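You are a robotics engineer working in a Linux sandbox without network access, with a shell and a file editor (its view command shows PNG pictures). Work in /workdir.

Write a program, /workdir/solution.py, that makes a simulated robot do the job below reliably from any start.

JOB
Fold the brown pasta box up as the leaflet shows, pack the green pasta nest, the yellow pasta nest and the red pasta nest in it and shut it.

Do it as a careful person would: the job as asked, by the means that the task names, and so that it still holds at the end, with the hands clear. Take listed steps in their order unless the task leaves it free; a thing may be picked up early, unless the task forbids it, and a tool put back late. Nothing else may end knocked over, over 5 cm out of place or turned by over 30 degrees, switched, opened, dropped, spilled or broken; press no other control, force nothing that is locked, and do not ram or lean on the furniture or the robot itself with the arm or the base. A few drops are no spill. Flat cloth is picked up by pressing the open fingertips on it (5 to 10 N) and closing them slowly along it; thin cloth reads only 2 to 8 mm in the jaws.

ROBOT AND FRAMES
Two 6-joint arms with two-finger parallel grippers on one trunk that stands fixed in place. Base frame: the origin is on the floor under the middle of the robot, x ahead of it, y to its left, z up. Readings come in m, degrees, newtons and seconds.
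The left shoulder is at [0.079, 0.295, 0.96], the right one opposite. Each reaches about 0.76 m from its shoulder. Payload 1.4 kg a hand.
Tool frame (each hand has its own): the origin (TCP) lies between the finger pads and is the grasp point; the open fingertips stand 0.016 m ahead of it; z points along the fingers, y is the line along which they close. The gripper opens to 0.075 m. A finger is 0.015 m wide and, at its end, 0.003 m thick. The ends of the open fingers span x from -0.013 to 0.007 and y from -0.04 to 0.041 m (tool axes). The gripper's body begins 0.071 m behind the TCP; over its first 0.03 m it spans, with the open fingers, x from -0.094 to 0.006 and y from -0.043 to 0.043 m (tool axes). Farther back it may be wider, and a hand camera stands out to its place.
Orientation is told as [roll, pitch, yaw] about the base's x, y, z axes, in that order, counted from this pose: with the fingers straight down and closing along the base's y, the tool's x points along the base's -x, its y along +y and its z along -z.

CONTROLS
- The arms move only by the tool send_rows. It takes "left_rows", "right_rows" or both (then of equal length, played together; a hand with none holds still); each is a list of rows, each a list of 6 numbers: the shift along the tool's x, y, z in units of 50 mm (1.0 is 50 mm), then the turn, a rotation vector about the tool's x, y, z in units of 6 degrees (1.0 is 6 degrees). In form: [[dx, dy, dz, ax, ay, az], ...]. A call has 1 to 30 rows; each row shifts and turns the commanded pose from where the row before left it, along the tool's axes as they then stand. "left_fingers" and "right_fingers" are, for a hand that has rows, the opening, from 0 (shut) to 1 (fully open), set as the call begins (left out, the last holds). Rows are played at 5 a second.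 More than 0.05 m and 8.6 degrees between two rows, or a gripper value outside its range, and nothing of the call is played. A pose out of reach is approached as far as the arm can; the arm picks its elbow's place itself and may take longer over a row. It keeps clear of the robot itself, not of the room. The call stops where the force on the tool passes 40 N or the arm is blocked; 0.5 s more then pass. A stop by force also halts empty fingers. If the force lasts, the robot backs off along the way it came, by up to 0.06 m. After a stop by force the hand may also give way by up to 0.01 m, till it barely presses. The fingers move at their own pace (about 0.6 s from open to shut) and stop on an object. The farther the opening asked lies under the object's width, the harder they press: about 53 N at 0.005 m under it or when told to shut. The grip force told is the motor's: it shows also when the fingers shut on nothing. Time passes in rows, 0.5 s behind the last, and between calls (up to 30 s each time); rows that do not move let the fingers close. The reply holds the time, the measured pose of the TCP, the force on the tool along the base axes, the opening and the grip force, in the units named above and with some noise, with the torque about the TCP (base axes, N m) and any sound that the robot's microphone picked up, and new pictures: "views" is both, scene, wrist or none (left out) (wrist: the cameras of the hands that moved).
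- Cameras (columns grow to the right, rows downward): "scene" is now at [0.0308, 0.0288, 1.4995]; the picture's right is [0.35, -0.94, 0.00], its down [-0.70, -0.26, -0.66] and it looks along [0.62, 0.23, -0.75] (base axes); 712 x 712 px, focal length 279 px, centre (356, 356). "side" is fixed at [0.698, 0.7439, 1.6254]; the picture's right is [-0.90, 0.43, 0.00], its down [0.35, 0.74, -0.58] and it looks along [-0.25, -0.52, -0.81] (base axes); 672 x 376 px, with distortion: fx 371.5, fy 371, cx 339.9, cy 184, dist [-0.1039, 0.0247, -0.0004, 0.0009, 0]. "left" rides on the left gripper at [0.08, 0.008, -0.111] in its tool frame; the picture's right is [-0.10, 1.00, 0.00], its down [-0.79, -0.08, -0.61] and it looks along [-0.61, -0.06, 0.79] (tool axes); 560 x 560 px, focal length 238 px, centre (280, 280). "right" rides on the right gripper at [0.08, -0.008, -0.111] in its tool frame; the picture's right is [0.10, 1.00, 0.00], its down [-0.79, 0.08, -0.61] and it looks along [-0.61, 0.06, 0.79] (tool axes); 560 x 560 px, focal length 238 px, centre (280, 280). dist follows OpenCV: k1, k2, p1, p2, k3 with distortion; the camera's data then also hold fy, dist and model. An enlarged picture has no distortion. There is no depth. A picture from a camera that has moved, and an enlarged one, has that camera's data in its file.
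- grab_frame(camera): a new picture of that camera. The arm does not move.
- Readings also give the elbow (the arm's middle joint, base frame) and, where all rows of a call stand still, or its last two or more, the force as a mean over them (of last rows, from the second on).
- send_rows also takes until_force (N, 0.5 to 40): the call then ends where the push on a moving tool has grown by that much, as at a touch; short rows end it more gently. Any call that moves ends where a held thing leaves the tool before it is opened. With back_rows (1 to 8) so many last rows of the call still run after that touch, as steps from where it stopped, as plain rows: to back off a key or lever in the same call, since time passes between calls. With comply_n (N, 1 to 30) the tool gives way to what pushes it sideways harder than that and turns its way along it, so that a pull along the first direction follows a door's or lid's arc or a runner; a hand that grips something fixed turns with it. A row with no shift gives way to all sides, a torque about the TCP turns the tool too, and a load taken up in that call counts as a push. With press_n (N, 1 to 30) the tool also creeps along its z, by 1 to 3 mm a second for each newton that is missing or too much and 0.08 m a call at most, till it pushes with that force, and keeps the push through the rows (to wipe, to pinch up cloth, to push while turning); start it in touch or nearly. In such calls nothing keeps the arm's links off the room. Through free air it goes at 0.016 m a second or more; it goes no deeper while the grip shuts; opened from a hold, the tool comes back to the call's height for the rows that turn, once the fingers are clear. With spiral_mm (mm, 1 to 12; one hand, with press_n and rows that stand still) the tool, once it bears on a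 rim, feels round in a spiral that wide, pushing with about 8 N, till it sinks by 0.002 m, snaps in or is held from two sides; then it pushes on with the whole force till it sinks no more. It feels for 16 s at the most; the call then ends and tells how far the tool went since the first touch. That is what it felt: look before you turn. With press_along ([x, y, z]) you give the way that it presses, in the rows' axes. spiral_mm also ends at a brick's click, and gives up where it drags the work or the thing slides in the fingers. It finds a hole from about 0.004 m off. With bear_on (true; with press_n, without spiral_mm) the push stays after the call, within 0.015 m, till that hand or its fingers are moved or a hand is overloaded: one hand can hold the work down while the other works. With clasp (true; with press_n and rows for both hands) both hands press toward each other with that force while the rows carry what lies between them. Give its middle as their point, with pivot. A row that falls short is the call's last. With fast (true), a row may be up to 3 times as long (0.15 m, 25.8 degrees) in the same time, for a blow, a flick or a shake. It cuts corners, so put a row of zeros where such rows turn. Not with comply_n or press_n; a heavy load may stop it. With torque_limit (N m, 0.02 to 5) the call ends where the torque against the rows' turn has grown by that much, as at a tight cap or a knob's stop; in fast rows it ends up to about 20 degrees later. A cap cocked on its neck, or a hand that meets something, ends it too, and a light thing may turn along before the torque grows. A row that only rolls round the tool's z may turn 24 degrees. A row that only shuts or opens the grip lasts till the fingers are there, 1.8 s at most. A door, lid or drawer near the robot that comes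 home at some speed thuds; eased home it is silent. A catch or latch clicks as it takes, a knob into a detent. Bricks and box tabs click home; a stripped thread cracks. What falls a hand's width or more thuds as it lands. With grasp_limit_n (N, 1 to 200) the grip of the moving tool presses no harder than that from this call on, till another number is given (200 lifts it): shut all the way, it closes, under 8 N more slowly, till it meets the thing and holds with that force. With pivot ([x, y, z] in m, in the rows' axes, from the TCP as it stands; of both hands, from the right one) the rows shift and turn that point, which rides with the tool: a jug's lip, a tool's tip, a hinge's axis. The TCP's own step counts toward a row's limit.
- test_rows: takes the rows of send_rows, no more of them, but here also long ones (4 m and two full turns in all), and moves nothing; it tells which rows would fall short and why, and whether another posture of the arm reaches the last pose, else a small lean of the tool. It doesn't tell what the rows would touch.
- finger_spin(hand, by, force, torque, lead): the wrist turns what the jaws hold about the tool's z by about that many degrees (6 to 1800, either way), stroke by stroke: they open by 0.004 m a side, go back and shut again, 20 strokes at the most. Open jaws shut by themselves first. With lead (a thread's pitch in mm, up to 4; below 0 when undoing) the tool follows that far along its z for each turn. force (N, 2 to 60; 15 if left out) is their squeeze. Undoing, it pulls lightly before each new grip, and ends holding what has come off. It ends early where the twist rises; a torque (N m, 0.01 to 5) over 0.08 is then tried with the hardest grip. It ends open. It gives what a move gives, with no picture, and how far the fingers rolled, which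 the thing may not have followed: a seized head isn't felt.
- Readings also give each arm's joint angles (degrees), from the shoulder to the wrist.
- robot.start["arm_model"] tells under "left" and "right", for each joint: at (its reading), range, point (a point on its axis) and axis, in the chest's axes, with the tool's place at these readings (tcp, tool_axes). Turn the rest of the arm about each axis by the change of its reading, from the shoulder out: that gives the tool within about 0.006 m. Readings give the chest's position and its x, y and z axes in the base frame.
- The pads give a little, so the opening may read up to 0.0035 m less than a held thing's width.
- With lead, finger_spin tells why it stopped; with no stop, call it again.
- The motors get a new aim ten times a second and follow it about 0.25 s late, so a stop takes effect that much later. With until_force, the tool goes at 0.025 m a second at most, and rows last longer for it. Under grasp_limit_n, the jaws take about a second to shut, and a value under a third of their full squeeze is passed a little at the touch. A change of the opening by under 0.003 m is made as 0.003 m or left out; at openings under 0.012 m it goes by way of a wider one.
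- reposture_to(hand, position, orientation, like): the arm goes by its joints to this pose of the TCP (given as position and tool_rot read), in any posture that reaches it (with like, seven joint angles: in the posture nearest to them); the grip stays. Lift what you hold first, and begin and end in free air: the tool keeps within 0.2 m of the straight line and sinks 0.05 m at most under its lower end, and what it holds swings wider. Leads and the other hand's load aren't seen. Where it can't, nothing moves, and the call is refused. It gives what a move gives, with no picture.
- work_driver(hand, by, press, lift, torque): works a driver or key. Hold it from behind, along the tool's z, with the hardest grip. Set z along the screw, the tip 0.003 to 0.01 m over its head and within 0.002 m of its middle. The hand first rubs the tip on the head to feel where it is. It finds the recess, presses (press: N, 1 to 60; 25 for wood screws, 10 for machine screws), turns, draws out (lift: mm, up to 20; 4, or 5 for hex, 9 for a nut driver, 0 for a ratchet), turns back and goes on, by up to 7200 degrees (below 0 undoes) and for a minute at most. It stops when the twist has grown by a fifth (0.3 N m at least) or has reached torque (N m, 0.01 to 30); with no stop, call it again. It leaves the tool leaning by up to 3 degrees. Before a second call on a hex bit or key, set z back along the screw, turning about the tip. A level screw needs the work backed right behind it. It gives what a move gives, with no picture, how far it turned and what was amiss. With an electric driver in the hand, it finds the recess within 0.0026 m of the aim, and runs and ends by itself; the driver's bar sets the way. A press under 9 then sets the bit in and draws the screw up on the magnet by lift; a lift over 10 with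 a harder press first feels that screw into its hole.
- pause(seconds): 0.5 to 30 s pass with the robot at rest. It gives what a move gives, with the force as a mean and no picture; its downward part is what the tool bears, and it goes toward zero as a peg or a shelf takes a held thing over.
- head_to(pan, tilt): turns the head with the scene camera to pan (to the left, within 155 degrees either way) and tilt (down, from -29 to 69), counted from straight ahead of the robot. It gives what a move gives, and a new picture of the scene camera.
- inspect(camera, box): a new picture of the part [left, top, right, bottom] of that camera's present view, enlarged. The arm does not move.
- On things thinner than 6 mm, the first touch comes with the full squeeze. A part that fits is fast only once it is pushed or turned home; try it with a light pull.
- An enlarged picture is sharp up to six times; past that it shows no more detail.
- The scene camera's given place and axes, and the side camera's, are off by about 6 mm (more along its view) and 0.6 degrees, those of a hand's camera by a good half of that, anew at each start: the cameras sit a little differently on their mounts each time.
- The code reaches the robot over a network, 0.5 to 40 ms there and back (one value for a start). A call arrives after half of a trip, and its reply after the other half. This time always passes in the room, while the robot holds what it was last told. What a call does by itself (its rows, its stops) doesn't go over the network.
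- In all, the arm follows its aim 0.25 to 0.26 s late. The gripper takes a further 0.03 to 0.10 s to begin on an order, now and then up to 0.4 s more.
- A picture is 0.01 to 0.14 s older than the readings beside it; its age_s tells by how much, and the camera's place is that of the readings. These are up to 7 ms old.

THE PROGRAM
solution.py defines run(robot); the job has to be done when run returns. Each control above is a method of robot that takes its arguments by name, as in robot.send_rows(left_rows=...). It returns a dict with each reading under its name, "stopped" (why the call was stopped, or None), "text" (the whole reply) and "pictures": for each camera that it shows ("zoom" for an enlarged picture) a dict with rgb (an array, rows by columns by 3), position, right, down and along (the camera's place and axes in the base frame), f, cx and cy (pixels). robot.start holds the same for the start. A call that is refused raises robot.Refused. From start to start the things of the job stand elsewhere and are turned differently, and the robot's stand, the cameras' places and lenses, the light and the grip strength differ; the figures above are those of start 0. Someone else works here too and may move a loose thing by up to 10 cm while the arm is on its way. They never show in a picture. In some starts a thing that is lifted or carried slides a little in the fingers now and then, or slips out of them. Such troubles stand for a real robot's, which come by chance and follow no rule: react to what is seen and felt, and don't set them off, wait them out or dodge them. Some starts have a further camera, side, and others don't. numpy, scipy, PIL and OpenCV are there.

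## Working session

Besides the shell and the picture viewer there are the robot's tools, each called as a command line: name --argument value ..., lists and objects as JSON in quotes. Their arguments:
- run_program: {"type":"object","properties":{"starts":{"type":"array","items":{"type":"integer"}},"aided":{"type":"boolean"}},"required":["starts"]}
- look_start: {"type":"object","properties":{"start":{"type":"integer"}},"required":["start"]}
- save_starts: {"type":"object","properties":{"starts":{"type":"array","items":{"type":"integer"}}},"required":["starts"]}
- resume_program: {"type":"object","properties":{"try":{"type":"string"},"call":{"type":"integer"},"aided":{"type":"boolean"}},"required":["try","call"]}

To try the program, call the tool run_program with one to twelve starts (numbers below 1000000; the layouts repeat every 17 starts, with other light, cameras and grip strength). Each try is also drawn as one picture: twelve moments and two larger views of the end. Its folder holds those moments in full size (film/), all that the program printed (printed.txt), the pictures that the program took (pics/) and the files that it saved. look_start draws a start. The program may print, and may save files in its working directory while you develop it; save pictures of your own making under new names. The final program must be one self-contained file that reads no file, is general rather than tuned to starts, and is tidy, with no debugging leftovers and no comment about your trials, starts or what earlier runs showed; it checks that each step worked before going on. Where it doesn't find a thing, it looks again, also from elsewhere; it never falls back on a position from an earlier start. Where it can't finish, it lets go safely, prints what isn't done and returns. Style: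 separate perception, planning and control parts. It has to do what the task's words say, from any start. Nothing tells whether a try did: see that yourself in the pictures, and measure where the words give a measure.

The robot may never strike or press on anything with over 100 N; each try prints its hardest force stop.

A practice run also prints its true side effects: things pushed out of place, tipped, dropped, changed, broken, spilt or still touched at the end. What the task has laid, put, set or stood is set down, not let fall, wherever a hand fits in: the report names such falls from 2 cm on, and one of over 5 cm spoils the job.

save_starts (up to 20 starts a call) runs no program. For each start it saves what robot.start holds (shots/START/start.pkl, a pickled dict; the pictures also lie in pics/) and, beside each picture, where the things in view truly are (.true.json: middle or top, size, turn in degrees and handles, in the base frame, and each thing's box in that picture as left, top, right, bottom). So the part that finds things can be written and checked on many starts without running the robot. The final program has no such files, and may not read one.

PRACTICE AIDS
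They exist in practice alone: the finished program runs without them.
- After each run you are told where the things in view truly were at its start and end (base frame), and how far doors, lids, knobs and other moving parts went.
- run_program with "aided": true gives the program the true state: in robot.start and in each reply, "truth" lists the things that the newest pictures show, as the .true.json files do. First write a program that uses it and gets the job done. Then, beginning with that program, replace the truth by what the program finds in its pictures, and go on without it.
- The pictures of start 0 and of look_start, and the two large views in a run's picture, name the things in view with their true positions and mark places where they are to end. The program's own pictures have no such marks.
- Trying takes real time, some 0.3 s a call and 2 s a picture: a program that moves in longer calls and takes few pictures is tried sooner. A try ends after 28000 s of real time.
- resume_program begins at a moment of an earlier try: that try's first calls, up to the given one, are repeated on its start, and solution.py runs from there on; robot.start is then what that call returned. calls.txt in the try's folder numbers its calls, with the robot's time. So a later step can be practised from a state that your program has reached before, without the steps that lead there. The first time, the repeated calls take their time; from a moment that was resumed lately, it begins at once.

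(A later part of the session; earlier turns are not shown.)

```bash
cd /workdir && cat src/h_hands.py; grep -n "^def " src/f_steps.py
```

```text
# ======================================================================================
# Control: the strokes
# ======================================================================================

class Hands(Rig):
    """Makes the planned strokes, and the free moves between them, round the box as it is thought to be."""

    def __init__(self, robot):
        super().__init__(robot)
        self.planner = self.box = None
        self.sink = None

    # Free moves

    def go(self, paths, pace=STEADY, gaps=None, **options):
        if not self.play(paths, pace, gaps, **options):
            raise Mishap(self.reply['stopped'] or 'a pose is out of reach')

    def jaws(self, hand, gap, force=200, rest=2):
        self.play({hand: self.aims[hand]}, gaps={hand: gap}, rest=rest, grasp_limit_n=force)

    def shift(self, hand, by, pace=STEADY):
        """Takes the load off the hand and moves it straight on."""
        arm, q = self.arms[hand], self.joints(hand)
        self.go({hand: arm.aim(np.array([q, arm.solve(pose(by) @ arm.tool(q))]))}, pace)

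    def way(self, hand, goal, gap, beside):
        way = self.planner.route(hand, self.joints(hand), goal, max(gap, self.gap(hand)), self.box, beside)
        if way is None:
            raise Mishap(f'the {hand} hand finds no way')
        return way

    def travel(self, hand, goal, gap):
        way = self.way(hand, goal, gap, self.outline(other(hand)))
        self.go({hand: self.arms[hand].aim(way[1:])}, FAST, {hand: gap}, grasp_limit_n=200)

    def approach(self, stroke, by, gap=None):
        self.travel(stroke.hand, stroke.arm.solve(pose(by) @ stroke.tools[0]), gap or stroke.gap)

    def park(self, posture=Arm.WATCH):
        """Takes both arms out of the head's view, at the same time if they keep well apart."""
        away = [hand for hand in HANDS if np.abs(self.joints(hand) - posture).max() > 0.05]
        away.sort(key=lambda hand: -self.tool(hand)[2, 3])
        ways, shares = {}, np.linspace(0, 1, 25)
        for hand in away:
            beside = self.arms[other(hand)].outline(posture, FULL_GAP) if ways else self.outline(other(hand))
            ways[hand] = self.way(hand, posture, 0, beside)
        swept = [self.arms[hand].outline(resample(shares, np.linspace(0, 1, len(way)), way), FULL_GAP) for hand, way in ways.items()]
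        together = len(swept) == 2 and min(map(apart, *swept)) > 15
        for hands in [away] if together else [[hand] for hand in away]:
            self.go({hand: self.arms[hand].aim(ways[hand][1:]) for hand in hands}, FAST)
        self.resync()

    def withdraw(self):
        """Lets go of the card and lifts both hands off it, whatever they were at."""
        for hand in HANDS:
            arm, tool = self.arms[hand], self.tool(hand)
            if place(tool, TIP * Z)[2] < self.planner.table.height + 150:
                if 1.5 < self.gap(hand) < 60:
                    self.jaws(hand, self.gap(hand) + 12)
                self.play({hand: arm.aim(np.array([arm.solve(pose(by) @ tool) for by in (4 * Z, 25 * Z - 30 * tool[:3, 2])]))})

    def retreat(self):
        """Gets the hands away from a stroke that has gone wrong, and parks them."""
        for _ in range(3):
            self.withdraw()
            with contextlib.suppress(Mishap):
                return self.park()
            self.resync()
        raise Trouble('the arms find no way out')

    # Strokes of one hand while the other holds the box

    def perform(self, plan, **looks):
        """Makes the strokes of a plan. Of the looks, check is called just before the first touch."""
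        getattr(self, '_' + plan[0].manner)(*plan, **looks)

    def _hold(self, hold, *works, check):
        box, self.sink = self.box, None
        self.approach(hold, 10 * Z)
        check()
        self.go({hold.hand: np.vstack([hold.aims(0), hold.aims()[-1]])}, 6)
        for work in works:
            self.box = work.boxes[0]
            getattr(self, '_' + work.manner)(work, hold)
            self.box, box = self.box.folded(work.after), box.folded(work.after)
        self.go({hold.hand: np.vstack([hold.aims(0)[-1], hold.aims(0, 12 * Z)[::-1]])})
        self.box = box

    def along(self, work, hold, steps, pace, load=1.0, shift=(0, 0, 0)):
        """Plays steps of a stroke, while the holding hand leans against its push."""
        steps = list(steps)
        against = COUNTER * load * work.forces[steps]
        self.go({work.hand: work.aims(load, shift + (self.sink or -1) * Z)[steps],
                 hold.hand: hold.arm.aim(hold.joints[[-1] * len(steps)], hold.forces[-1] + against, hold.spot)}, pace)

    def height(self, tool):
        """How far the shut fingertips stand above the table."""
        return place(tool, CORNERS)[:, 2].min() - self.box.frame[2, 3]

    def feel_table(self, work):
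        """Sets the fingertips down before a stroke's start, and notes how much lower than thought they have to go."""
        down = self.height(work.tools[0]) * Z
        self.approach(work, 12 * work.entry + 12 * Z - down)
        self.go({work.hand: work.arm.aim(work.arm.solve(pose(11 * work.entry - down) @ work.tools[0]), -9 * Z, work.spot)}, SLOW)
        self.sink = np.clip(self.height(self.tool(work.hand)), -7, 5)

    def _lift(self, work, hold):
        """Sets the fingertips on the table, against the panel's edge, and lifts that by friction. Tells whether they held."""
        hand, arm, out, last = work.hand, work.arm, work.entry, len(work.tools) - 1
        self.feel_table(work)
        self.go({hand: arm.aim(arm.solve(pose(self.sink * Z) @ work.tools[0]), -4 * Z - 8 * out, work.spot)}, SLOW)
        self.along(work, hold, [0], 8)
        start = place(self.tool(hand), work.spot)
        self.along(work, hold, range(1, last + 1), 6)
        short = work.points[-1] - work.points[0] - place(self.tool(hand), work.spot) + start
        held = short @ out < 15 or self.push(hand, work.spot) @ out < work.forces[-1] @ out / 2
        if held and short[2] > 3:
            self.along(work, hold, [last], SLOW, 1, min(short[2], 10) * Z)
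        self.along(work, hold, [last], STEADY, 0, 12 * out)
        return held

    def _nudge(self, work, hold):
        """Each lift that slips off leaves the edge a little higher, and the next one has a better hold."""
        if not any(self._lift(work, hold) for _ in range(4)):
            raise Mishap('the fingers slip off the edge')

    def _push(self, work, hold, dwell=0):
        count = len(work.tools)
        if self.sink is None and self.height(work.tools[0]) < 7:
            self.feel_table(work)
        self.approach(work, 12 * work.entry + ((self.sink or -1) + 3) * Z)
        self.along(work, hold, [0], 6, 0, 6 * work.entry)
        self.along(work, hold, range(count), 9 if dwell else 7)
        if dwell:
            self.wait(dwell)
        steps = np.arange(count - 2, count // 3 - 1, -1)
        self.along(work, hold, steps, 14, 0, np.linspace(12, 0, count)[:, None] * work.entry)

    def _set(self, work, hold):
        self._push(work, hold, 4)

    def _hoist(self, work, hold):
        hand, count = work.hand, len(work.tools)
        self.approach(work, -32 * work.tools[0, :3, 2])
        self.along(work, hold, [0], STEADY)
        self.jaws(hand, 0, 20, 5)
        self.along(work, hold, range(1, count), 7)
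        self.wait(3)
        self.along(work, hold, range(count - 2, count // 2 - 1, -1), 9, 0)
        self.jaws(hand, work.gap)
        self.shift(hand, -35 * work.tools[count // 2, :3, 2])

    def _lay(self, work, hold):
        self.approach(work, 12 * Z)
        self.go({work.hand: work.aims()})
        self.wait(4)
        self.go({work.hand: work.aims(0, 8 * Z)[:1:-1]})

    def _roll(self, work, hold):
        """Rolls the inner wall over the ears, easing off where it sticks so that they slip back."""
        def gives(step):
            self.along(work, hold, [step], 6)
            return self.push(work.hand, work.spot)[2] > -13

        self.approach(work, 10 * work.entry + 5 * Z)
        self.along(work, hold, range(4), 6)
        for _ in range(10):
            if all(map(gives, range(4, len(work.tools)))):
                return self.clamp(work, hold)
            self.along(work, hold, [3], 6, 0)
        self.along(work, hold, [2, 1, 0], STEADY, 0, 5 * Z)
        raise Mishap('the inner wall sticks')

    def _squeeze(self, work, hold):
        self.approach(work, 45 * Z)
        self.along(work, hold, [0], 8, 0)
        self.clamp(work, hold)

    def clamp(self, work, hold):
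        """Squeezes the inner wall against the front wall, and wipes it down so that its tabs enter their slots.

        The tabs drag on the base, and go on a little with each new squeeze.
        """
        def aim(point, push=0):
            return arm.aim(arm.solve(held_at(point, work.tools[-1, :3, :3], lowest)), -push * Z, lowest)

        def grip(aims, gap, force):
            for _ in range(4):
                if self.play({hand: aims, hold.hand: hold.aims()[-1]}, SLOW, {hand: gap}, rest=3, grasp_limit_n=force):
                    return self.gap(hand)
                if 'left the tool' not in self.reply['text']:
                    break
            raise Mishap('the fingers are blocked')

        hand, arm, frame, lowest = work.hand, work.arm, self.box.frame, work.spot * [1, 0, 1]
        foot = place(frame, (place(inverse(frame), work.points[-1])[0], -66, CARD))
        grip(self.aims[hand], 28, 200)
        grip(aim(foot, 5), 28, 200)
        foot = np.r_[(foot - 5 * frame[:3, 1])[:2], place(self.tool(hand), lowest)[2]]
        for _ in range(8):
            thickness = grip(aim(foot + 7 * Z), 0, 200)
            grip(aim(foot + 7 * Z), 0, 9)
            if thickness < 10.5:
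                foot[:2] = place(self.tool(hand), lowest)[:2]
                grip(aim(foot, 18), 0, 9)
                grip(aim(foot + Z), 0, 3)
                break
        self.jaws(hand, 44)
        self.go({hand: aim(foot + (WALL + 14) * Z)})
        if thickness < 10.5:
            self.jaws(hand, 0)
            for push in (7, 18, 27):
                if self.clicks >= 2 or not self.play({hand: aim(foot + (WALL + 1) * Z, push)}, SLOW, rest=2):
                    break
        self.shift(hand, 30 * Z)

    # Strokes of one hand alone

    def _slide(self, stroke, check):
        self.approach(stroke, 30 * Z)
        check()
        self.go({stroke.hand: np.vstack([stroke.aims(0)[0], stroke.aims()])}, 8)
        self.shift(stroke.hand, 14 * Z)
        self.box = stroke.boxes[-1]

    def _lug(self, stroke, check):
        hand = stroke.hand
        self.approach(stroke, -35 * stroke.tools[0, :3, 2])
        check()
        self.go({hand: stroke.aims()[0]})
        self.jaws(hand, 0, 12, 5)
        self.go({hand: stroke.aims()})
        self.box = stroke.boxes[-1].folded(stroke.after)
        self.jaws(hand, stroke.gap)
        self.shift(hand, -40 * stroke.tools[-1, :3, 2])

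    def _carry(self, stroke, check):
        hand, aims = stroke.hand, stroke.aims()
        self.approach(stroke, 40 * Z, FULL_GAP)
        check()
        self.go({hand: aims[[1, 0]]}, 8)
        self.jaws(hand, 0, 6, 8)
        if not self.holds_nest(hand):
            self.jaws(hand, FULL_GAP)
            raise Mishap('the fingers have missed the nest')
        if self.play({hand: aims[1:-1]}, 16):
            self.set_down(stroke, stroke.tools[-1])
        elif self.holds_nest(hand):
            self.go({hand: aims[1]})
            self.set_down(stroke, stroke.tools[0])

    def holds_nest(self, hand):
        return abs(self.gap(hand) - 2 * NEST_RADIUS) < 12

    def set_down(self, stroke, tool):
        hand, arm = stroke.hand, stroke.arm
        above, low, down = arm.solve(pose(np.outer((45, 8, 0), Z)) @ tool)
        self.play({hand: np.array([arm.aim(low), arm.aim(down, -1.5 * Z, stroke.spot)])}, 6)
        self.jaws(hand, stroke.gap, rest=3)
        self.go({hand: arm.aim(np.array([low, above]))})

    # A stroke of both hands

    def lay_over(self, push, back):
        """Brings the lid ajar, while the other hand backs the box. It gives up before a jam can shove the box away."""
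        for step in range(8):
            self.go({push.hand: push.aims()[step], back.hand: back.aims(0, extra=0.85 * COUNTER * push.forces[step])[0]}, 10)
            if self.push(push.hand, push.spot) @ unit(push.entry + Z) < -15 and self.felt(push.hand) > 15:
                self.go({push.hand: push.aims(0)[step::-1], back.hand: back.aims(0)[0]})
                raise Mishap('the wings are caught on the ears')

    def _shut(self, push, back, tuck, check, gauge):
        """One hand lays the lid over and holds it ajar, while the other tucks the flap in. Then it presses the lid home.

        The gauge tells how much too low the flap's edge hangs, as the tucking hand sees it.
        """
        self.approach(back, 12 * back.entry)
        check()
        self.go({back.hand: back.aims(0)[0]}, SLOW)
        self.approach(push, 10 * push.entry - 5 * Z)
        self.lay_over(push, back)
        self.box = tuck.boxes[0]
        self.approach(tuck, 18 * tuck.entry)
        level, lag = 0.45 * gauge(tuck.hand) * Z, np.zeros(3)
        self.go({push.hand: push.aims(1, level)[7]}, SLOW)
        for step, pushed in zip((0, 1, 2, 3, 4, 5, 6, 6, 6, 6), (7, 7, 7, 7, 8, 9, 10, 10, 11, 12)):
            self.go({tuck.hand: tuck.aims(1, lag)[step], push.hand: push.aims(1, level, -0.7 * tuck.forces[step])[pushed]}, 6)
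            lag = np.clip(lag + 0.7 * (tuck.points[step] - place(self.tool(tuck.hand), tuck.spot)), -10, 10)
        self.shift(tuck.hand, 30 * tuck.entry + 5 * Z)
        if place(self.tool(push.hand), push.spot)[2] > push.points[12, 2] + level[2] + 2:
            raise Mishap('the flap has come down on the wall')
        self.go({push.hand: push.aims()[13:]}, SLOW)
        self.go({push.hand: push.arm.aim(push.joints[-1], -18 * Z, push.spot)}, SLOW, rest=15)
        self.shift(push.hand, 60 * Z + 30 * push.entry)
        self.box = self.box.folded(push.after)
23:def bent(box, names, rows):
27:def edge_points(name, spread):
33:def stiff_crease_strokes(box, name, top, depth):
52:def weak_crease_strokes(box, name, points, top):
62:def laying_hold(box, chain, name, top, spots, force):
68:def side_ways(box, name, top):
74:def ear_ways(box, name, top):
90:def top_ways(box):
98:def front_ways(box):
109:def prop_ways(box, name):
114:def roll_ways(box):
134:def wing_ways(box, name, top):
140:def flap_ways(box, top):
147:def base_hold(box):
152:def back_ways(box, manner):
174:def lay_ways(box):
180:def free_places(box):
191:def packing_ways(box, foot):
200:def fetching_ways(box, foot, depots):
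205:def flap_edge(box):
209:def on_lid(wall, lid, along, force, lean):
215:def on_wall(wall, lid, force):
221:def lid_push(box):
243:def shutting_ways(box):
261:def pressing_home_ways(box):
267:def handles(box):
272:def moving_ways(boxes):
```

```bash
cd /workdir && cat src/c_arm.py; sed -n 178,276p src/f_steps.py; cat dev/dry.py dev/ck.py; cat mk.sh
```

```text
# ======================================================================================
# Model of an arm
# ======================================================================================

class Chain:
    """The six joints of an arm, as the robot describes them."""

    USED = [0, 1, 3, 4, 5, 6]

    def __init__(self, start, hand):
        model = start['arm_model'][hand]
        chest = np.array(start['chest position']) * 1000
        self.home = np.radians(model['at'])[self.USED]
        self.low, self.high = np.radians(model['range'])[self.USED].T
        self.points = np.array(model['point'])[self.USED] * 1000 + chest
        self.axes = unit(np.array(model['axis'])[self.USED])
        self.tool = pose(np.array(model['tcp']) * 1000 + chest, nearest_rotation(np.array(model['tool_axes']).T))
        self.wrist = self.points[5] + self.axes[5] * dot(self.points[4] - self.points[5], self.axes[5])

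    def links(self, q):
        """How each link has moved from its home pose: (..., 6, 4, 4)."""
        moved, out = np.eye(4), []
        for i in range(6):
            moved = moved @ swing(self.points[i], self.axes[i], np.degrees(q[..., i] - self.home[i]))
            out.append(moved)
        return np.stack(out, -3)

    def forward(self, q):
        return self.links(q)[..., 5, :, :] @ self.tool

    def joints(self, q):
        """A point on each joint's axis, and that axis."""
        links = self.links(q)
        return rotate(links[..., :3, :3], self.points) + links[..., :3, 3], rotate(links[..., :3, :3], self.axes)

    def balls(self, q):
        """Balls that fill the upper arm, the forearm and the wrist."""
        p, links = self.points, self.links(q)
        outward = unit(p[4] - self.wrist)
        parts = {1: _balls(p[1] + 90 * unit(p[2] - p[1]), p[2], 4, 55), 2: _balls(p[2] + 45 * Z, p[3], 7, 44),
                 3: np.vstack([_balls(p[3], p[3] + 30 * outward, 2, 42), _balls(self.wrist, self.wrist + 64 * outward, 3, 41)])}
        return np.concatenate([carry(links[..., link, :, :], balls) for link, balls in parts.items()], -2)

    def torques(self, q, point, force):
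        """The joint torques (N m) that make the tool push with a force at a point."""
        points, axes = self.joints(q)
        return dot(axes, np.cross(point[..., None, :] - points, np.asarray(force)[..., None, :])) / 1000

    def solve(self, tool):
        """Joint angles for tool poses. Beyond reach the elbow comes out past straight."""
        p, a = self.points, self.axes
        moved = tool @ inverse(self.tool)
        normal = a[1]
        wrist = place(moved, self.wrist) - p[0]
        outward = np.cross(normal, Z)
        d0 = angle_about(a[0], outward * np.sign(outward @ (self.wrist - p[0])), wrist)
        back = turn(a[0], -np.degrees(d0))
        wrist, rest = rotate(back, wrist) + p[0], back @ moved[..., :3, :3]
        aim = rotate(rest, a[5])
        d4 = (np.arcsin(np.clip(aim @ normal, -1, 1)) - np.arcsin(a[5] @ normal)) * np.sign(np.cross(a[4], a[5]) @ normal)
        tilt = turn(a[4], np.degrees(d4))
        pitch = angle_about(normal, rotate(tilt, a[5]), aim)
        lean = turn(normal, np.degrees(pitch))
        d5 = angle_about(a[5], a[4], rotate(np.swapaxes(lean @ tilt, -1, -2) @ rest, a[4]))
        span = wrist - rotate(lean, self.wrist - p[3]) - p[1]
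        upper, fore = p[2] - p[1], p[3] - p[2]
        cosine = (dot(span, span) - upper @ upper - fore @ fore) / (2 * np.sqrt((upper @ upper) * (fore @ fore)))
        bend = np.arccos(np.clip(cosine, -1, 1)) - np.clip(3 * (cosine - 1), 0, 1)
        bent = angle_about(normal, upper, fore)
        d2 = np.sign(bent) * bend - bent
        d1 = angle_about(normal, upper + rotate(turn(normal, np.degrees(d2)), fore), span)
        q = self.home + np.stack([d0, d1, d2, pitch - d1 - d2, d4, d5], -1)
        middle = (self.low + self.high) / 2
        return (q - middle + np.pi) % (2 * np.pi) - np.pi + middle

    def margin(self, q):
        """Degrees left to the nearest joint's end, to a stretched elbow or to an arm that points away from the table."""
        low = np.maximum(self.low, np.radians([-76, -180, 27, -180, -180, -180]))
        return np.degrees(np.minimum(q - low, self.high - q).min(-1))


class Arm:
    """An arm with what is known of how its true pose differs from its readings."""

    STIFFNESS = np.array([310, 300, 300, 20, 18, 12.0])
    REST = np.radians([-50, -30, 108, 74, 90, 0])
    WATCH = np.radians([-32, -14, 101, 74, 48, -80])
    FRICTION = np.array([1.0, 1.5, 1.5, 0.12, 0.1, 0.1])
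    GIVE = np.array([1.5, 1.1, 1.0, 7.5, 5.4, 10.0]) / 1000

    def __init__(self, start, hand):
        self.hand = hand
        self.chain = Chain(start, hand)
        self.offsets, self.shift, self.mount = np.zeros(6), np.zeros(3), np.zeros(6)
        self.camera = inverse(self.read_pose(start)) @ camera_pose(start['pictures'][hand])
        self.camera[:3, 3] = 80, 7.5 if hand == 'left' else -7.5, -111

    def read_pose(self, reply):
        rotation = Rotation.from_euler('xyz', reply[self.hand + '_tool_rot'], degrees=True).as_matrix()
        return pose(np.array(reply[self.hand + '_position']) * 1000, rotation * [-1, 1, -1])

    def read_joints(self, reply):
        return self.chain.solve(self.read_pose(reply))

    def sag(self, q):
        """How far the hand's weight bends the joints beyond what the motors read."""
        return self.GIVE * self.chain.torques(q, place(self.chain.forward(q), (-40, 0, -110)), (0, 0, -9.0))

    def true_joints(self, q, aim=None):
        """The joints' true angles at readings q, with the motors aiming at aim."""
        torque = 0 if aim is None else self.STIFFNESS * (aim - q)
        return q + self.offsets + self.sag(q) - self.GIVE * torque

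    def tool(self, q):
        return pose(self.shift) @ self.chain.forward(q)

    def solve(self, tool):
        return self.chain.solve(pose(-self.shift) @ tool)

    def eye(self, readings, aim):
        """The true pose of the hand's camera."""
        return self.tool(self.true_joints(readings, aim)) @ self.camera @ twist(self.mount)

    def outline(self, q, gap):
        """Balls round the arm and its hand."""
        return self.told_outline(q, gap) + [*self.shift, 0]

    def told_outline(self, aims, gap):
        """Balls round the arm where the robot takes it to be, as it keeps the arms clear of each other."""
        return np.concatenate([self.chain.balls(aims), carry(self.chain.forward(aims), rough_hand(gap))], -2)

    def aim(self, q, force=(0, 0, 0), spot=(0, 0, 0)):
        """What to tell the motors, so that the joints truly stand at q while the tool's spot pushes with the force."""
        tool = self.chain.forward(q)
        torque = self.chain.torques(q, tool[..., :3, 3] + rotate(tool[..., :3, :3], spot), force)
        return q - self.offsets - self.sag(q) + torque * (1 / self.STIFFNESS + self.GIVE)

    def push(self, q, aim, spot):
        """The force with which the tool's spot pushes, as the motors' lag shows it."""
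        levers = self.chain.torques(q, place(self.chain.forward(q), spot), np.eye(3)).T
        return np.linalg.lstsq(levers / self.FRICTION[:, None], self.STIFFNESS * (aim - q) / self.FRICTION, rcond=None)[0]


def camera_pose(picture):
    return pose(np.array(picture['position']) * 1000, nearest_rotation(np.c_[picture['right'], picture['down'], picture['along']]))


def free_places(box):
    """The nests' places that are not taken, shifted away from nests that stand too near."""
    spots = np.transpose(grid(range(-52, 53, 2), range(-30, 42)))
    room = cdist(spots, [*box.nests.values(), (0, 999)]).min(1) - 2 * NEST_RADIUS
    for wanted in NEST_PLACES:
        away = np.linalg.norm(spots - wanted, axis=1)
        best = np.argmin(away + 3 * np.maximum(13 - room, 0) + 999 * (away > 25))
        if room[best] > 2:
            yield place(box.frame, (*spots[best], CARD))


def packing_ways(box, foot):
    """The free place that is farthest from the robot is filled first, so that the hand need not reach over a nest."""
    free = list(free_places(box))
    if not free:
        raise Trouble('no place is left in the box')
    ends = [(*end, 1.2 * rank) for rank, end in enumerate(sorted(free, key=lambda end: -np.hypot(*end[:2])))]
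    return None, carrying(box, foot, ends).meant('carry')


def fetching_ways(box, foot, depots):
    """A nest that is too remote to be gripped well is raked nearer."""
    return None, raking(box, foot, depots(foot, box) or [(*foot - X, np.inf)]).meant('slide')


def flap_edge(box):
    return place(box.panel('flap'), (0, 308.5, 0))


def on_lid(wall, lid, along, force, lean):
    """A step of the lid's push: its shape, the leading fingertip's place and force (y, z), and the fingers' lean."""
    frame = Box(np.eye(4)).folded({'back wall': wall, 'lid': lid}).panel('lid')
    return wall, lid, *place(frame, (PANELS['lid'].crease[1] + along) * Y)[1:], *force * frame[1:3, 2], lean


def on_wall(wall, lid, force):
    """A step in which the trailing fingertip pushes the back wall, and the leading one keeps off the lid."""
    frame, lean = Box(np.eye(4)).folded({'back wall': wall}).panel('back wall'), min(137 - wall, 80)
    return wall, lid, *(place(frame, 118 * Y)[1:] + (FULL_GAP + 2) * np.array([-cosd(lean), sind(lean)])), *force * frame[1:3, 2], lean


def lid_push(box):
    """The leading finger of the open hand lays the lid over, and the other one comes to stand behind the back wall.

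    A lid that is folded already would jam its wings on the ears, unless that other finger stands the wall up first.
    """
    wall, lid, flap = (box.angles[name] for name in LID)
    closing = [on_lid(90, *row) for row in ((AJAR, 65, 4.5, 38), (60, 65, 5, 37), (64, 64, 5.5, 36), (68, 62, 6, 35), (74, 61, 11, 35),
                                            (80, 60, 16, 34), (86, 60, 12, 31), (90, 60, 10, 28))]
    if lid > 28:
        first = on_lid(wall - 2, lid - 4, 70, 0, 80)
        rows = [first] + [on_wall(angle, lid, min((angle - 48) / 7, 5)) for angle in np.linspace(max(wall + 5, 57), 90, 6)] + closing
    else:
        rows = [on_lid(*row) for row in ((wall - 4, lid - 3, 100, 0, 50), (56, 8, 90, 1, 46), (70, 10, 80, 1.5, 42), (82, 13, 72, 2, 40),
                                         (90, 20, 68, 3, 38), (90, 34, 66, 4, 38), (90, 46, 66, 5, 38))] + closing
    rows = np.array(rows)
    boxes = [shape.folded({'flap': max(flap, 100 * (shape.angles['lid'] > 62))}) for shape in bent(box, LID[:2], rows[:, :2])]
    push = tracing(boxes, rows[:, 2:4], rows[:, 6], rows[:, 4:6], -1, family('back wall'), spins=(-90, 90))
    leading = np.sign(push.tools[:, 0, :3, 1] @ -box.frame[:3, 1])[:, None] * FULL_GAP / 2 * Y
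    push.tools, push.spots, push.gap = push.tools @ pose(-leading)[:, None], push.spots + leading, FULL_GAP
    return push.meant('shut', SHUT)


def shutting_ways(box):
    """One hand lays the lid over. The other backs the front wall, and then tucks the flap in behind it.

    Its fingers take the flap's edge upright, and lean more and more so that their thick part keeps off the lid.
    """
    back = tracing(bent(box, LID[:2], [(90, 30), (90, 45), (90, AJAR)]), [(-79, 35)] * 3, [0] * 3, [(3, 0)] * 3, 1, FRONT,
                   extras={8: 0.2, 16: 0.1, 24: 0, 32: 0, 40: 0.1}, spins=range(-135, 136, 45))
    flap = box.angles['flap']
    # lid, flap, the fingers' force and lean, and how far they reach past the flap's edge
    rows = np.array([(AJAR, flap, 0, 0, 12), (AJAR, max(flap, 66), 1, 0, 12), (AJAR, max(flap, 80), 2, 5, 12), (AJAR, 94, 2.5, 12, 11),
                     (60, 102, 2.5, 18, 10), (64, 104, 3, 22, 8), (68, 104, 3, 24, 6)])
    boxes, leans = bent(box.folded({'back wall': 90}), LID[1:], rows[:, :2]), rows[:, 3]
    edges = place(inverse(box.frame), np.array([flap_edge(shape) for shape in boxes]))[:, 1:]
    tuck = tracing(boxes, edges + rows[:, 4:] * np.c_[sind(leans), -cosd(leans)], leans, rows[:, 2:3] * [1, 0], 1, FRONT + LID,
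                   extras={-5: 0.6, 0: 0, 5: 0.1, 10: 0.5}, spins=(-100, -90, -80, 80, 90, 100), floor=WALL + 8)
    return lid_push(box), back, tuck


def pressing_home_ways(box):
    """A lid whose flap has gone in part way only needs a press."""
    spots = [(x, y, abs(x) / 100 + abs(y - 215) / 100) for x in (-30, 0, 30) for y in (195, 215, 235)]
    return None, pressing([box, box.folded(SHUT)], 'lid', spots, -14 * Z).meant('slide')


def handles(box):
    """The standing walls by which the box can be held, and how thick they are."""
    return {name: CARD for name in SIDES if box.angles[name] > 60} | ({'front wall': 9.2} if box.angles['inner wall'] > 75 else {})


def moving_ways(boxes):
    """Ways to bring the box along a path: by a standing wall, or else with a finger on the blank."""
    spots = [(x, y, np.hypot(x, y - 50) / 100) for x in (-30, 0, 30) for y in (20, 50, 80)]
    force = -6 * Z + 3.5 * unit(boxes[-1].frame[:3, 3] - boxes[0].frame[:3, 3])
    return [lugging(boxes, *wall) for wall in handles(boxes[0]).items()] or [pressing(boxes, 'base', spots, force).meant('slide')]
"""Kinematic dry run: dry.py N... (layouts)"""
import os,sys,glob,pickle; os.makedirs(d:=f'/tmp/dry{sys.argv[1]}',exist_ok=True); os.chdir(d)
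for f in sorted(glob.glob('/workdir/src/[a-y]_*.py'))+['/workdir/dev/harness.py']+os.environ.get('X','').split(): exec(compile(open(f).read(),f,'exec'))
L=pickle.load(open('/workdir/dev/layouts.pkl','rb'))
class Fake:
    Refused=KeyError
    def __init__(s,S): s.start=S; s.r=dict(S,stopped=None,text=''); s.a={h:Arm(S,h) for h in HANDS}; s.T={h:s.a[h].read_pose(S) for h in HANDS}
    def out(s,dt):
        s.r=dict(s.r,t=s.r['t']+dt)
        for h,T in s.T.items(): s.r[h+'_position']=T[:3,3]/1000; s.r[h+'_tool_rot']=Rotation.from_matrix(T[:3,:3]*[-1,1,-1]).as_euler('xyz',degrees=True)
        return s.r
    def send_rows(s,**k):
        for h in HANDS:
            for r in k.get(h+'_rows',[]):
                assert np.linalg.norm(r[:3])<=1 and np.linalg.norm(r[3:])*6<8.6,r
                s.T[h]=s.T[h]@twist(np.array(r)*np.r_[[50]*3,[np.radians(6)]*3]); n=len(k[h+'_rows'])
            if h+'_fingers' in k: s.r[h+'_finger_gap']=max(k[h+'_fingers']*0.075,0.054*(k['grasp_limit_n']==6))
        return s.out(0.5+0.2*n)
    def pause(s,seconds): return s.out(seconds)
def prepare(j):
    h=j.hands; h.go({k:Arm.REST for k in HANDS},FAST); h.box,j.table,n=L[N]; h.planner=Planner(h.arms,j.table); j.loose={c:p-24*Z for c,p in n.items()}; j.mind_nests()
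    for hand in HANDS:
        for q in h.planner.lookouts(hand,j.box,8,h.outline(other(hand))): h.travel(hand,q,FULL_GAP)
        h.park(Arm.REST)
Job.prepare=prepare; Job.check_box=lambda j:None; Job.gauge_flap=lambda j,h:0; Rig.resync=lambda s:None; Job.check_nest=lambda j,*a:np.zeros(3); Job.look_for_nests=lambda j:j.mind_nests()
Eyes.find_box=lambda e,box,*a:(box.folded({n:np.float64(v) for n,v in box.angles.items()}),0.4); Rig.push=lambda *a:np.zeros(3); checkpoint=lambda j:None
@wrap(Hands,'perform')
def _(s,old,plan,**k):
    keep=Arm.STIFFNESS,Arm.GIVE; Arm.STIFFNESS=keep[0]*1e3; Arm.GIVE=keep[1]*0
    try: old()
    finally: Arm.STIFFNESS,Arm.GIVE=keep
    if plan[-1].manner=='roll': s.clicks=2
    if plan[0].manner=='carry' or plan[0].manner=='slide' and Dev.step>12:
        j=Dev.job; c=min(j.loose,key=lambda c:np.linalg.norm(j.loose[c]-plan[0].points[0])); p=plan[0].points[-1].copy(); p[2]=j.table.floor(p); j.loose[c]=p
        if in_box(s.box,p): del j.loose[c]; s.box=s.box.holding(s.box.nests|{c:place(inverse(s.box.frame),p)[:2]})
for N in map(int,sys.argv[1:]):
    _log=open(f'/tmp/dry{N}.txt','w'); Dev.step=Dev.calls=0; t=time.time(); develop(Fake(pickle.load(open(f'/workdir/shots/{N}/start.pkl','rb'))),**eval('dict(%s)'%os.environ.get('A','')))
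    ls=open(f'/tmp/dry{N}.txt').read().split('\n'); step=''
    print(N,f'calls {Dev.calls} real {time.time()-t:.0f}',end=': ')
    for i,l in enumerate(ls):
        if l.startswith('=='): step=l.split(' t=')[0][3:]
        if 'MISHAP' in l or 'TROUBLE' in l or 'DONE' in l or 'withdraw' in l: print(f'[{step}]',l.strip(),end='; ')
        if 'CRASH' in l: print('\n'.join([x for x in ls[i:] if x.strip(' ^~')][-3:]))
    print(flush=True)
import os,glob,pickle,sys
os.chdir('/tmp/w')
for f in sorted(glob.glob('/workdir/src/[a-y]_*.py'))+['/workdir/dev/harness.py']: exec(compile(open(f).read(),f,'exec'))
def V(*a): return np.array(a,float)
def loadck(path):
    c=pickle.load(open(path,'rb')); arms={h:Arm(c['start'],h) for h in HANDS}
    for n,a in arms.items(): a.offsets,a.shift,a.mount=c['arms'][n]
    t=c['table']; table=make(Table,dict(height=t[0],top=make(Block,t[1]),tall=[make(Block,b) for b in t[2]],low=[make(Block,b) for b in t[3]]))
    pl=Planner(arms,table); pl.nests=[nest_block(p) for p in c["job"]["loose"].values()]; return pl,Box(*c['box']),c
#!/bin/bash
# usage: mk.sh 'arguments of develop'   |   mk.sh final
cd /workdir
if [ "$1" = final ]; then cat src/[a-y]_*.py > solution.py; else (cat src/[a-y]_*.py dev/harness.py ${2:+dev/$2}; echo "def run(robot): develop(robot,$1)") > solution.py; fi
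python -m py_compile solution.py && wc -l solution.py
```

```bash
cd /workdir && cat src/d_y_eyes.py; cat runs/081_start116/pics/560_left.json; echo; ls runs/081_start116/film; grep -n "class Box" -A75 src/b_shapes.py
```

```text
# ======================================================================================
# Perception: where to look
# ======================================================================================

HEAD_POSES = [(3, 56), (40, 56), (-35, 56), (3, 35)]
CREASES = [('front wall', 'wall top', 'inner wall'), ('back wall', 'lid'), *((name,) for name in NAMES[6:])]


class Eyes:
    """Takes the pictures, with the cameras' true poses as far as they are known."""

    def __init__(self, rig):
        self.rig, self.error, self.picture = rig, np.zeros(6), None
        self.skews = {hand: np.eye(4) for hand in HANDS}

    def _from_head(self, picture):
        return View(picture, camera_pose(picture) @ twist(self.error), np.vstack([self.rig.outline(hand) for hand in HANDS]))

    def turn(self, pan, tilt):
        self.rig.reply = self.rig.robot.head_to(pan=pan, tilt=tilt)
        self.picture = self.rig.reply['pictures']['scene']

    def whole(self):
        """What the head saw when it was last turned."""
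        return self._from_head(self.picture)

    def _enlarged(self, camera, whole, points, margin):
        pixels = whole.project(np.vstack([points + margin * way for way in (X, Y, -X, -Y)]))
        size = np.array(whole.open.shape[::-1])
        half = np.clip(np.ptp(pixels, axis=0).max() / 2, size.min() / 12, size.min() / 2)
        middle = np.clip((pixels.min(0) + pixels.max(0)) / 2, half, size - half)
        part = np.r_[middle - half, middle + half].round().astype(int).tolist()
        return self.rig.robot.inspect(camera=camera, box=part)['pictures']['zoom']

    def zoom(self, points, margin):
        """A new picture from the head, enlarged to the points and a margin round them."""
        return self._from_head(self._enlarged('scene', self.whole(), points, margin))

    def _from_hand(self, hand, picture):
        rig = self.rig
        fingers = carry(rig.tool(hand), hand_balls(rig.gap(hand))[:-6])
        return View(picture, rig.arms[hand].eye(rig.read(hand), rig.aims[hand]), fingers)

    def from_hand(self, hand):
        return self._from_hand(hand, self.rig.robot.grab_frame(camera=hand)['pictures'][hand])

    def watch(self, hand, box):
        """An enlarged picture of the box from a hand that stands afar, where its camera's pose is off by about the same each time."""
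        view = self._from_hand(hand, self._enlarged(hand, self._from_hand(hand, self.rig.robot.start['pictures'][hand]), box.rim(), 24))
        read, view.frame = view.frame, view.frame @ self.skews[hand]
        view.frame = aligned(view, box)
        self.skews[hand] = inverse(read) @ view.frame
        return view

    def sight_blank(self, box):
        """A close look at the flat blank, which lies about where the box does."""
        sighting = Sighting(self.zoom(box.rim(), 45))
        guesses = [box] + search_place(sighting.view, box, 24, 6, 3, 2)
        return sighting, sighting.fit(guesses, (20, 20, 12, 1.2, 1.2, 5), [(9, 6, 4, 2.5, 1.5, 1.2), (4, 2.5, 1.5, 1.2)])

    def find_blank(self):
        """Looks for the flat blank on a table in front of the robot, and leaves the head turned toward it."""
        for height, (pan, tilt) in itertools.product((750, 700, 800), HEAD_POSES):
            self.turn(pan, tilt)
            view = self.whole()
            guesses = search_place(view, Box(pose(rotate(turn(Z, pan), (420, 50, height)))), 280, 180, 14)
            box = max((refine([view], guess, (20, 20, 6, 0.6, 0.6, 5))[0] for guess in guesses), key=lambda fit: likeness(view, fit))
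            sighting, box = self.sight_blank(box)
            if sighting.quality > 0.2:
                return sighting, box.at(level(box.frame))
        raise Trouble('the blank is not to be seen')

    def find_box(self, box, worked, usual):
        """The box, and how well the head's picture agrees. If it agrees worse than usual, the search is made ever wider."""
        best, found = 0.13, None
        for shift, swivel, creases in ((24, 8, worked), (130, 35, CREASES), (260, 180, worked)):
            fit = locate(view := self.zoom(box.rim(), shift), box, shift, swivel)
            if shift > 24:
                fit = locate(view := self.zoom(fit.rim(), 24), fit, 9, 3)
            fit = fit.at(level(fit.frame, box.frame[2, 3]))
            fit = follow([view] + [self.watch(hand, fit) for hand in HANDS], fit, creases)
            fit = refine([view], fit, ON_TABLE, (2, 1.3))[0]
            if (quality := agreement(view, fit)[0]) > 1.15 * best:
                best, found = quality, fit.at(level(fit.frame, box.frame[2, 3]))
            if found and best > 0.7 * usual:
                break
        if found is None:
            raise Trouble('the box is not to be seen')
        return found, best

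    def find_lid(self, hand, box):
        """The box as a hand sees it from close by, where its lid may be some degrees off."""
        view = self.from_hand(hand)
        guesses = bent(box, ['lid'], box.angles['lid'] + np.arange(-6, 10, 3))
        fits = [refine([view], guess, (3, 3, 3, 0.5, 0.5, 1), (7, 4, 2.5, 1.5), {'lid': 4, 'flap': 3})[0] for guess in guesses]
        seen = max(fits, key=lambda fit: likeness(view, fit))
        return seen if agreement(view, seen, family('lid'))[0] > 0.15 else box

    def find_nests(self, table, box, hints):
        """The feet of the nests by colour, looked for round the hints and then all over the table."""
        tiles = [np.array([ahead, aside, table.height]) for ahead in (350, 650) for aside in (-50, 250, -350)]
        found = {}
        for centre, reach in hints + [(tile, 200) for tile in tiles]:
            view = self.zoom(centre[None], reach)
            found = nests_in(view, table, box, centre, reach) | found
            if len(found) == len(NEST_HUES):
                break
        return found
{"position": [0.3223, -0.0448, 0.9033], "right": [0.5024, 0.8631, 0.0515], "down": [0.4331, -0.3028, 0.8489], "along": [0.7483, -0.4042, -0.5259], "f": 238.4, "cx": 280.0, "cy": 280.0, "age_s": 0.016}
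00_0s.png
01_43s.png
02_94s.png
03_123s.png
04_174s.png
05_247s.png
06_348s.png
07_521s.png
08_721s.png
09_847s.png
10_995s.png
11_1151s.png
83:class Box:
84-    """Where the box is, how far each of its creases is folded, and where on its base which nests stand."""
85-
86-    def __init__(self, frame, angles=None, nests=None):
87-        self.frame, self.nests = frame, nests or {}
88-        self.angles = {name: 0.0 for name in PANELS} | (angles or {})
89-
90-    def folded(self, angles):
91-        return Box(self.frame, self.angles | angles, self.nests)
92-
93-    def at(self, frame):
94-        return Box(frame, self.angles, self.nests)
95-
96-    def holding(self, nests):
97-        return Box(self.frame, self.angles, nests)
98-
99-    def panel(self, name):
100-        """What carries a panel's points from the flat blank to their place in the room."""
101-        panel = PANELS[name]
102-        if panel.parent is None:
103-            return self.frame
104-        return self.panel(panel.parent) @ swing(panel.crease, panel.axis, self.angles[name])
105-
106-    def blocks(self):
107-        return ({name: Block(self.panel(name), panel.outline, 0, CARD) for name, panel in PANELS.items()}
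108-                | {colour: nest_block(place(self.frame, (*spot, CARD))) for colour, spot in self.nests.items()})
109-
110-    def rim(self, names=PANELS):
111-        """Points along the edges of the panels."""
112-        return np.vstack([place(self.panel(name), PANELS[name].rim) for name in names])
113-
114-
115-def nest_block(foot):
116-    angles = np.arange(0, 360, 45)
117-    return Block(pose(foot), (NEST_RADIUS + 2) * np.c_[cosd(angles), sind(angles)], 0, NEST_HEIGHT)
118-
119-
120-# ======================================================================================
121-# Shape of the robot
122-# ======================================================================================
123-
124-PLATFORM = Block(np.eye(4), rectangle(-72, 160, -415, 415), 820, 900)
125-TIP = 16.0
126-FULL_GAP = 75.0
127-
128-
129-def _balls(first, last, count, radius):
130-    return np.c_[np.linspace(first, last, count), np.full(count, radius)]
131-
132-
133-def _finger():
134-    """Balls (x, y, z, radius) that fill a finger whose pad lies at y = 0."""
135-    rows = []
136-    for z in (14.7, 11, 7, 2, -4, -10, -17, -24, -32, -40, -48):
137-        radius = np.interp(z, [-45, -8, 16], [11, 2.8, 1.25])
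138-        back = np.interp(z, [-42, -34, -22, 7, 16], [-94, -65, -45, -13, -4])
139-        count = int((6 - back - 2 * radius) / max(5, 1.6 * radius)) + 2
140-        rows.append(_balls((back + radius, radius, z), (6 - radius, radius, z), count, radius))
141-    return np.vstack(rows)
142-
143-
144-FINGER = _finger()
145-PALM = np.vstack([_balls((x, -29, -70), (x, 29, -70), 4, 15) for x in np.linspace(-80, -8, 5)]
146-                 + [_balls((-44, 0, -105), (-44, 0, -150), 3, 34), _balls((0, 0, -115), (60, 0, -115), 5, 9),
147-                    [(82, 0, -113, 16)]])
148-
149-
150-def hand_balls(gap):
151-    """Balls that fill the gripper, in the tool's frame."""
152-    finger = FINGER + [0, gap / 2, 0, 0]
153-    return np.vstack([finger, finger * [1, -1, 1, 1], PALM])
154-
155-
156-def rough_hand(gap):
157-    """A few balls round the gripper, in the tool's frame."""
158-    half = np.array([(0, 2, 8, 9), (-9, 3, -8, 15), (-17, 6, -32, 23), (-58, 9, -48, 24)]) + [0, gap / 2, 0, 0]
```

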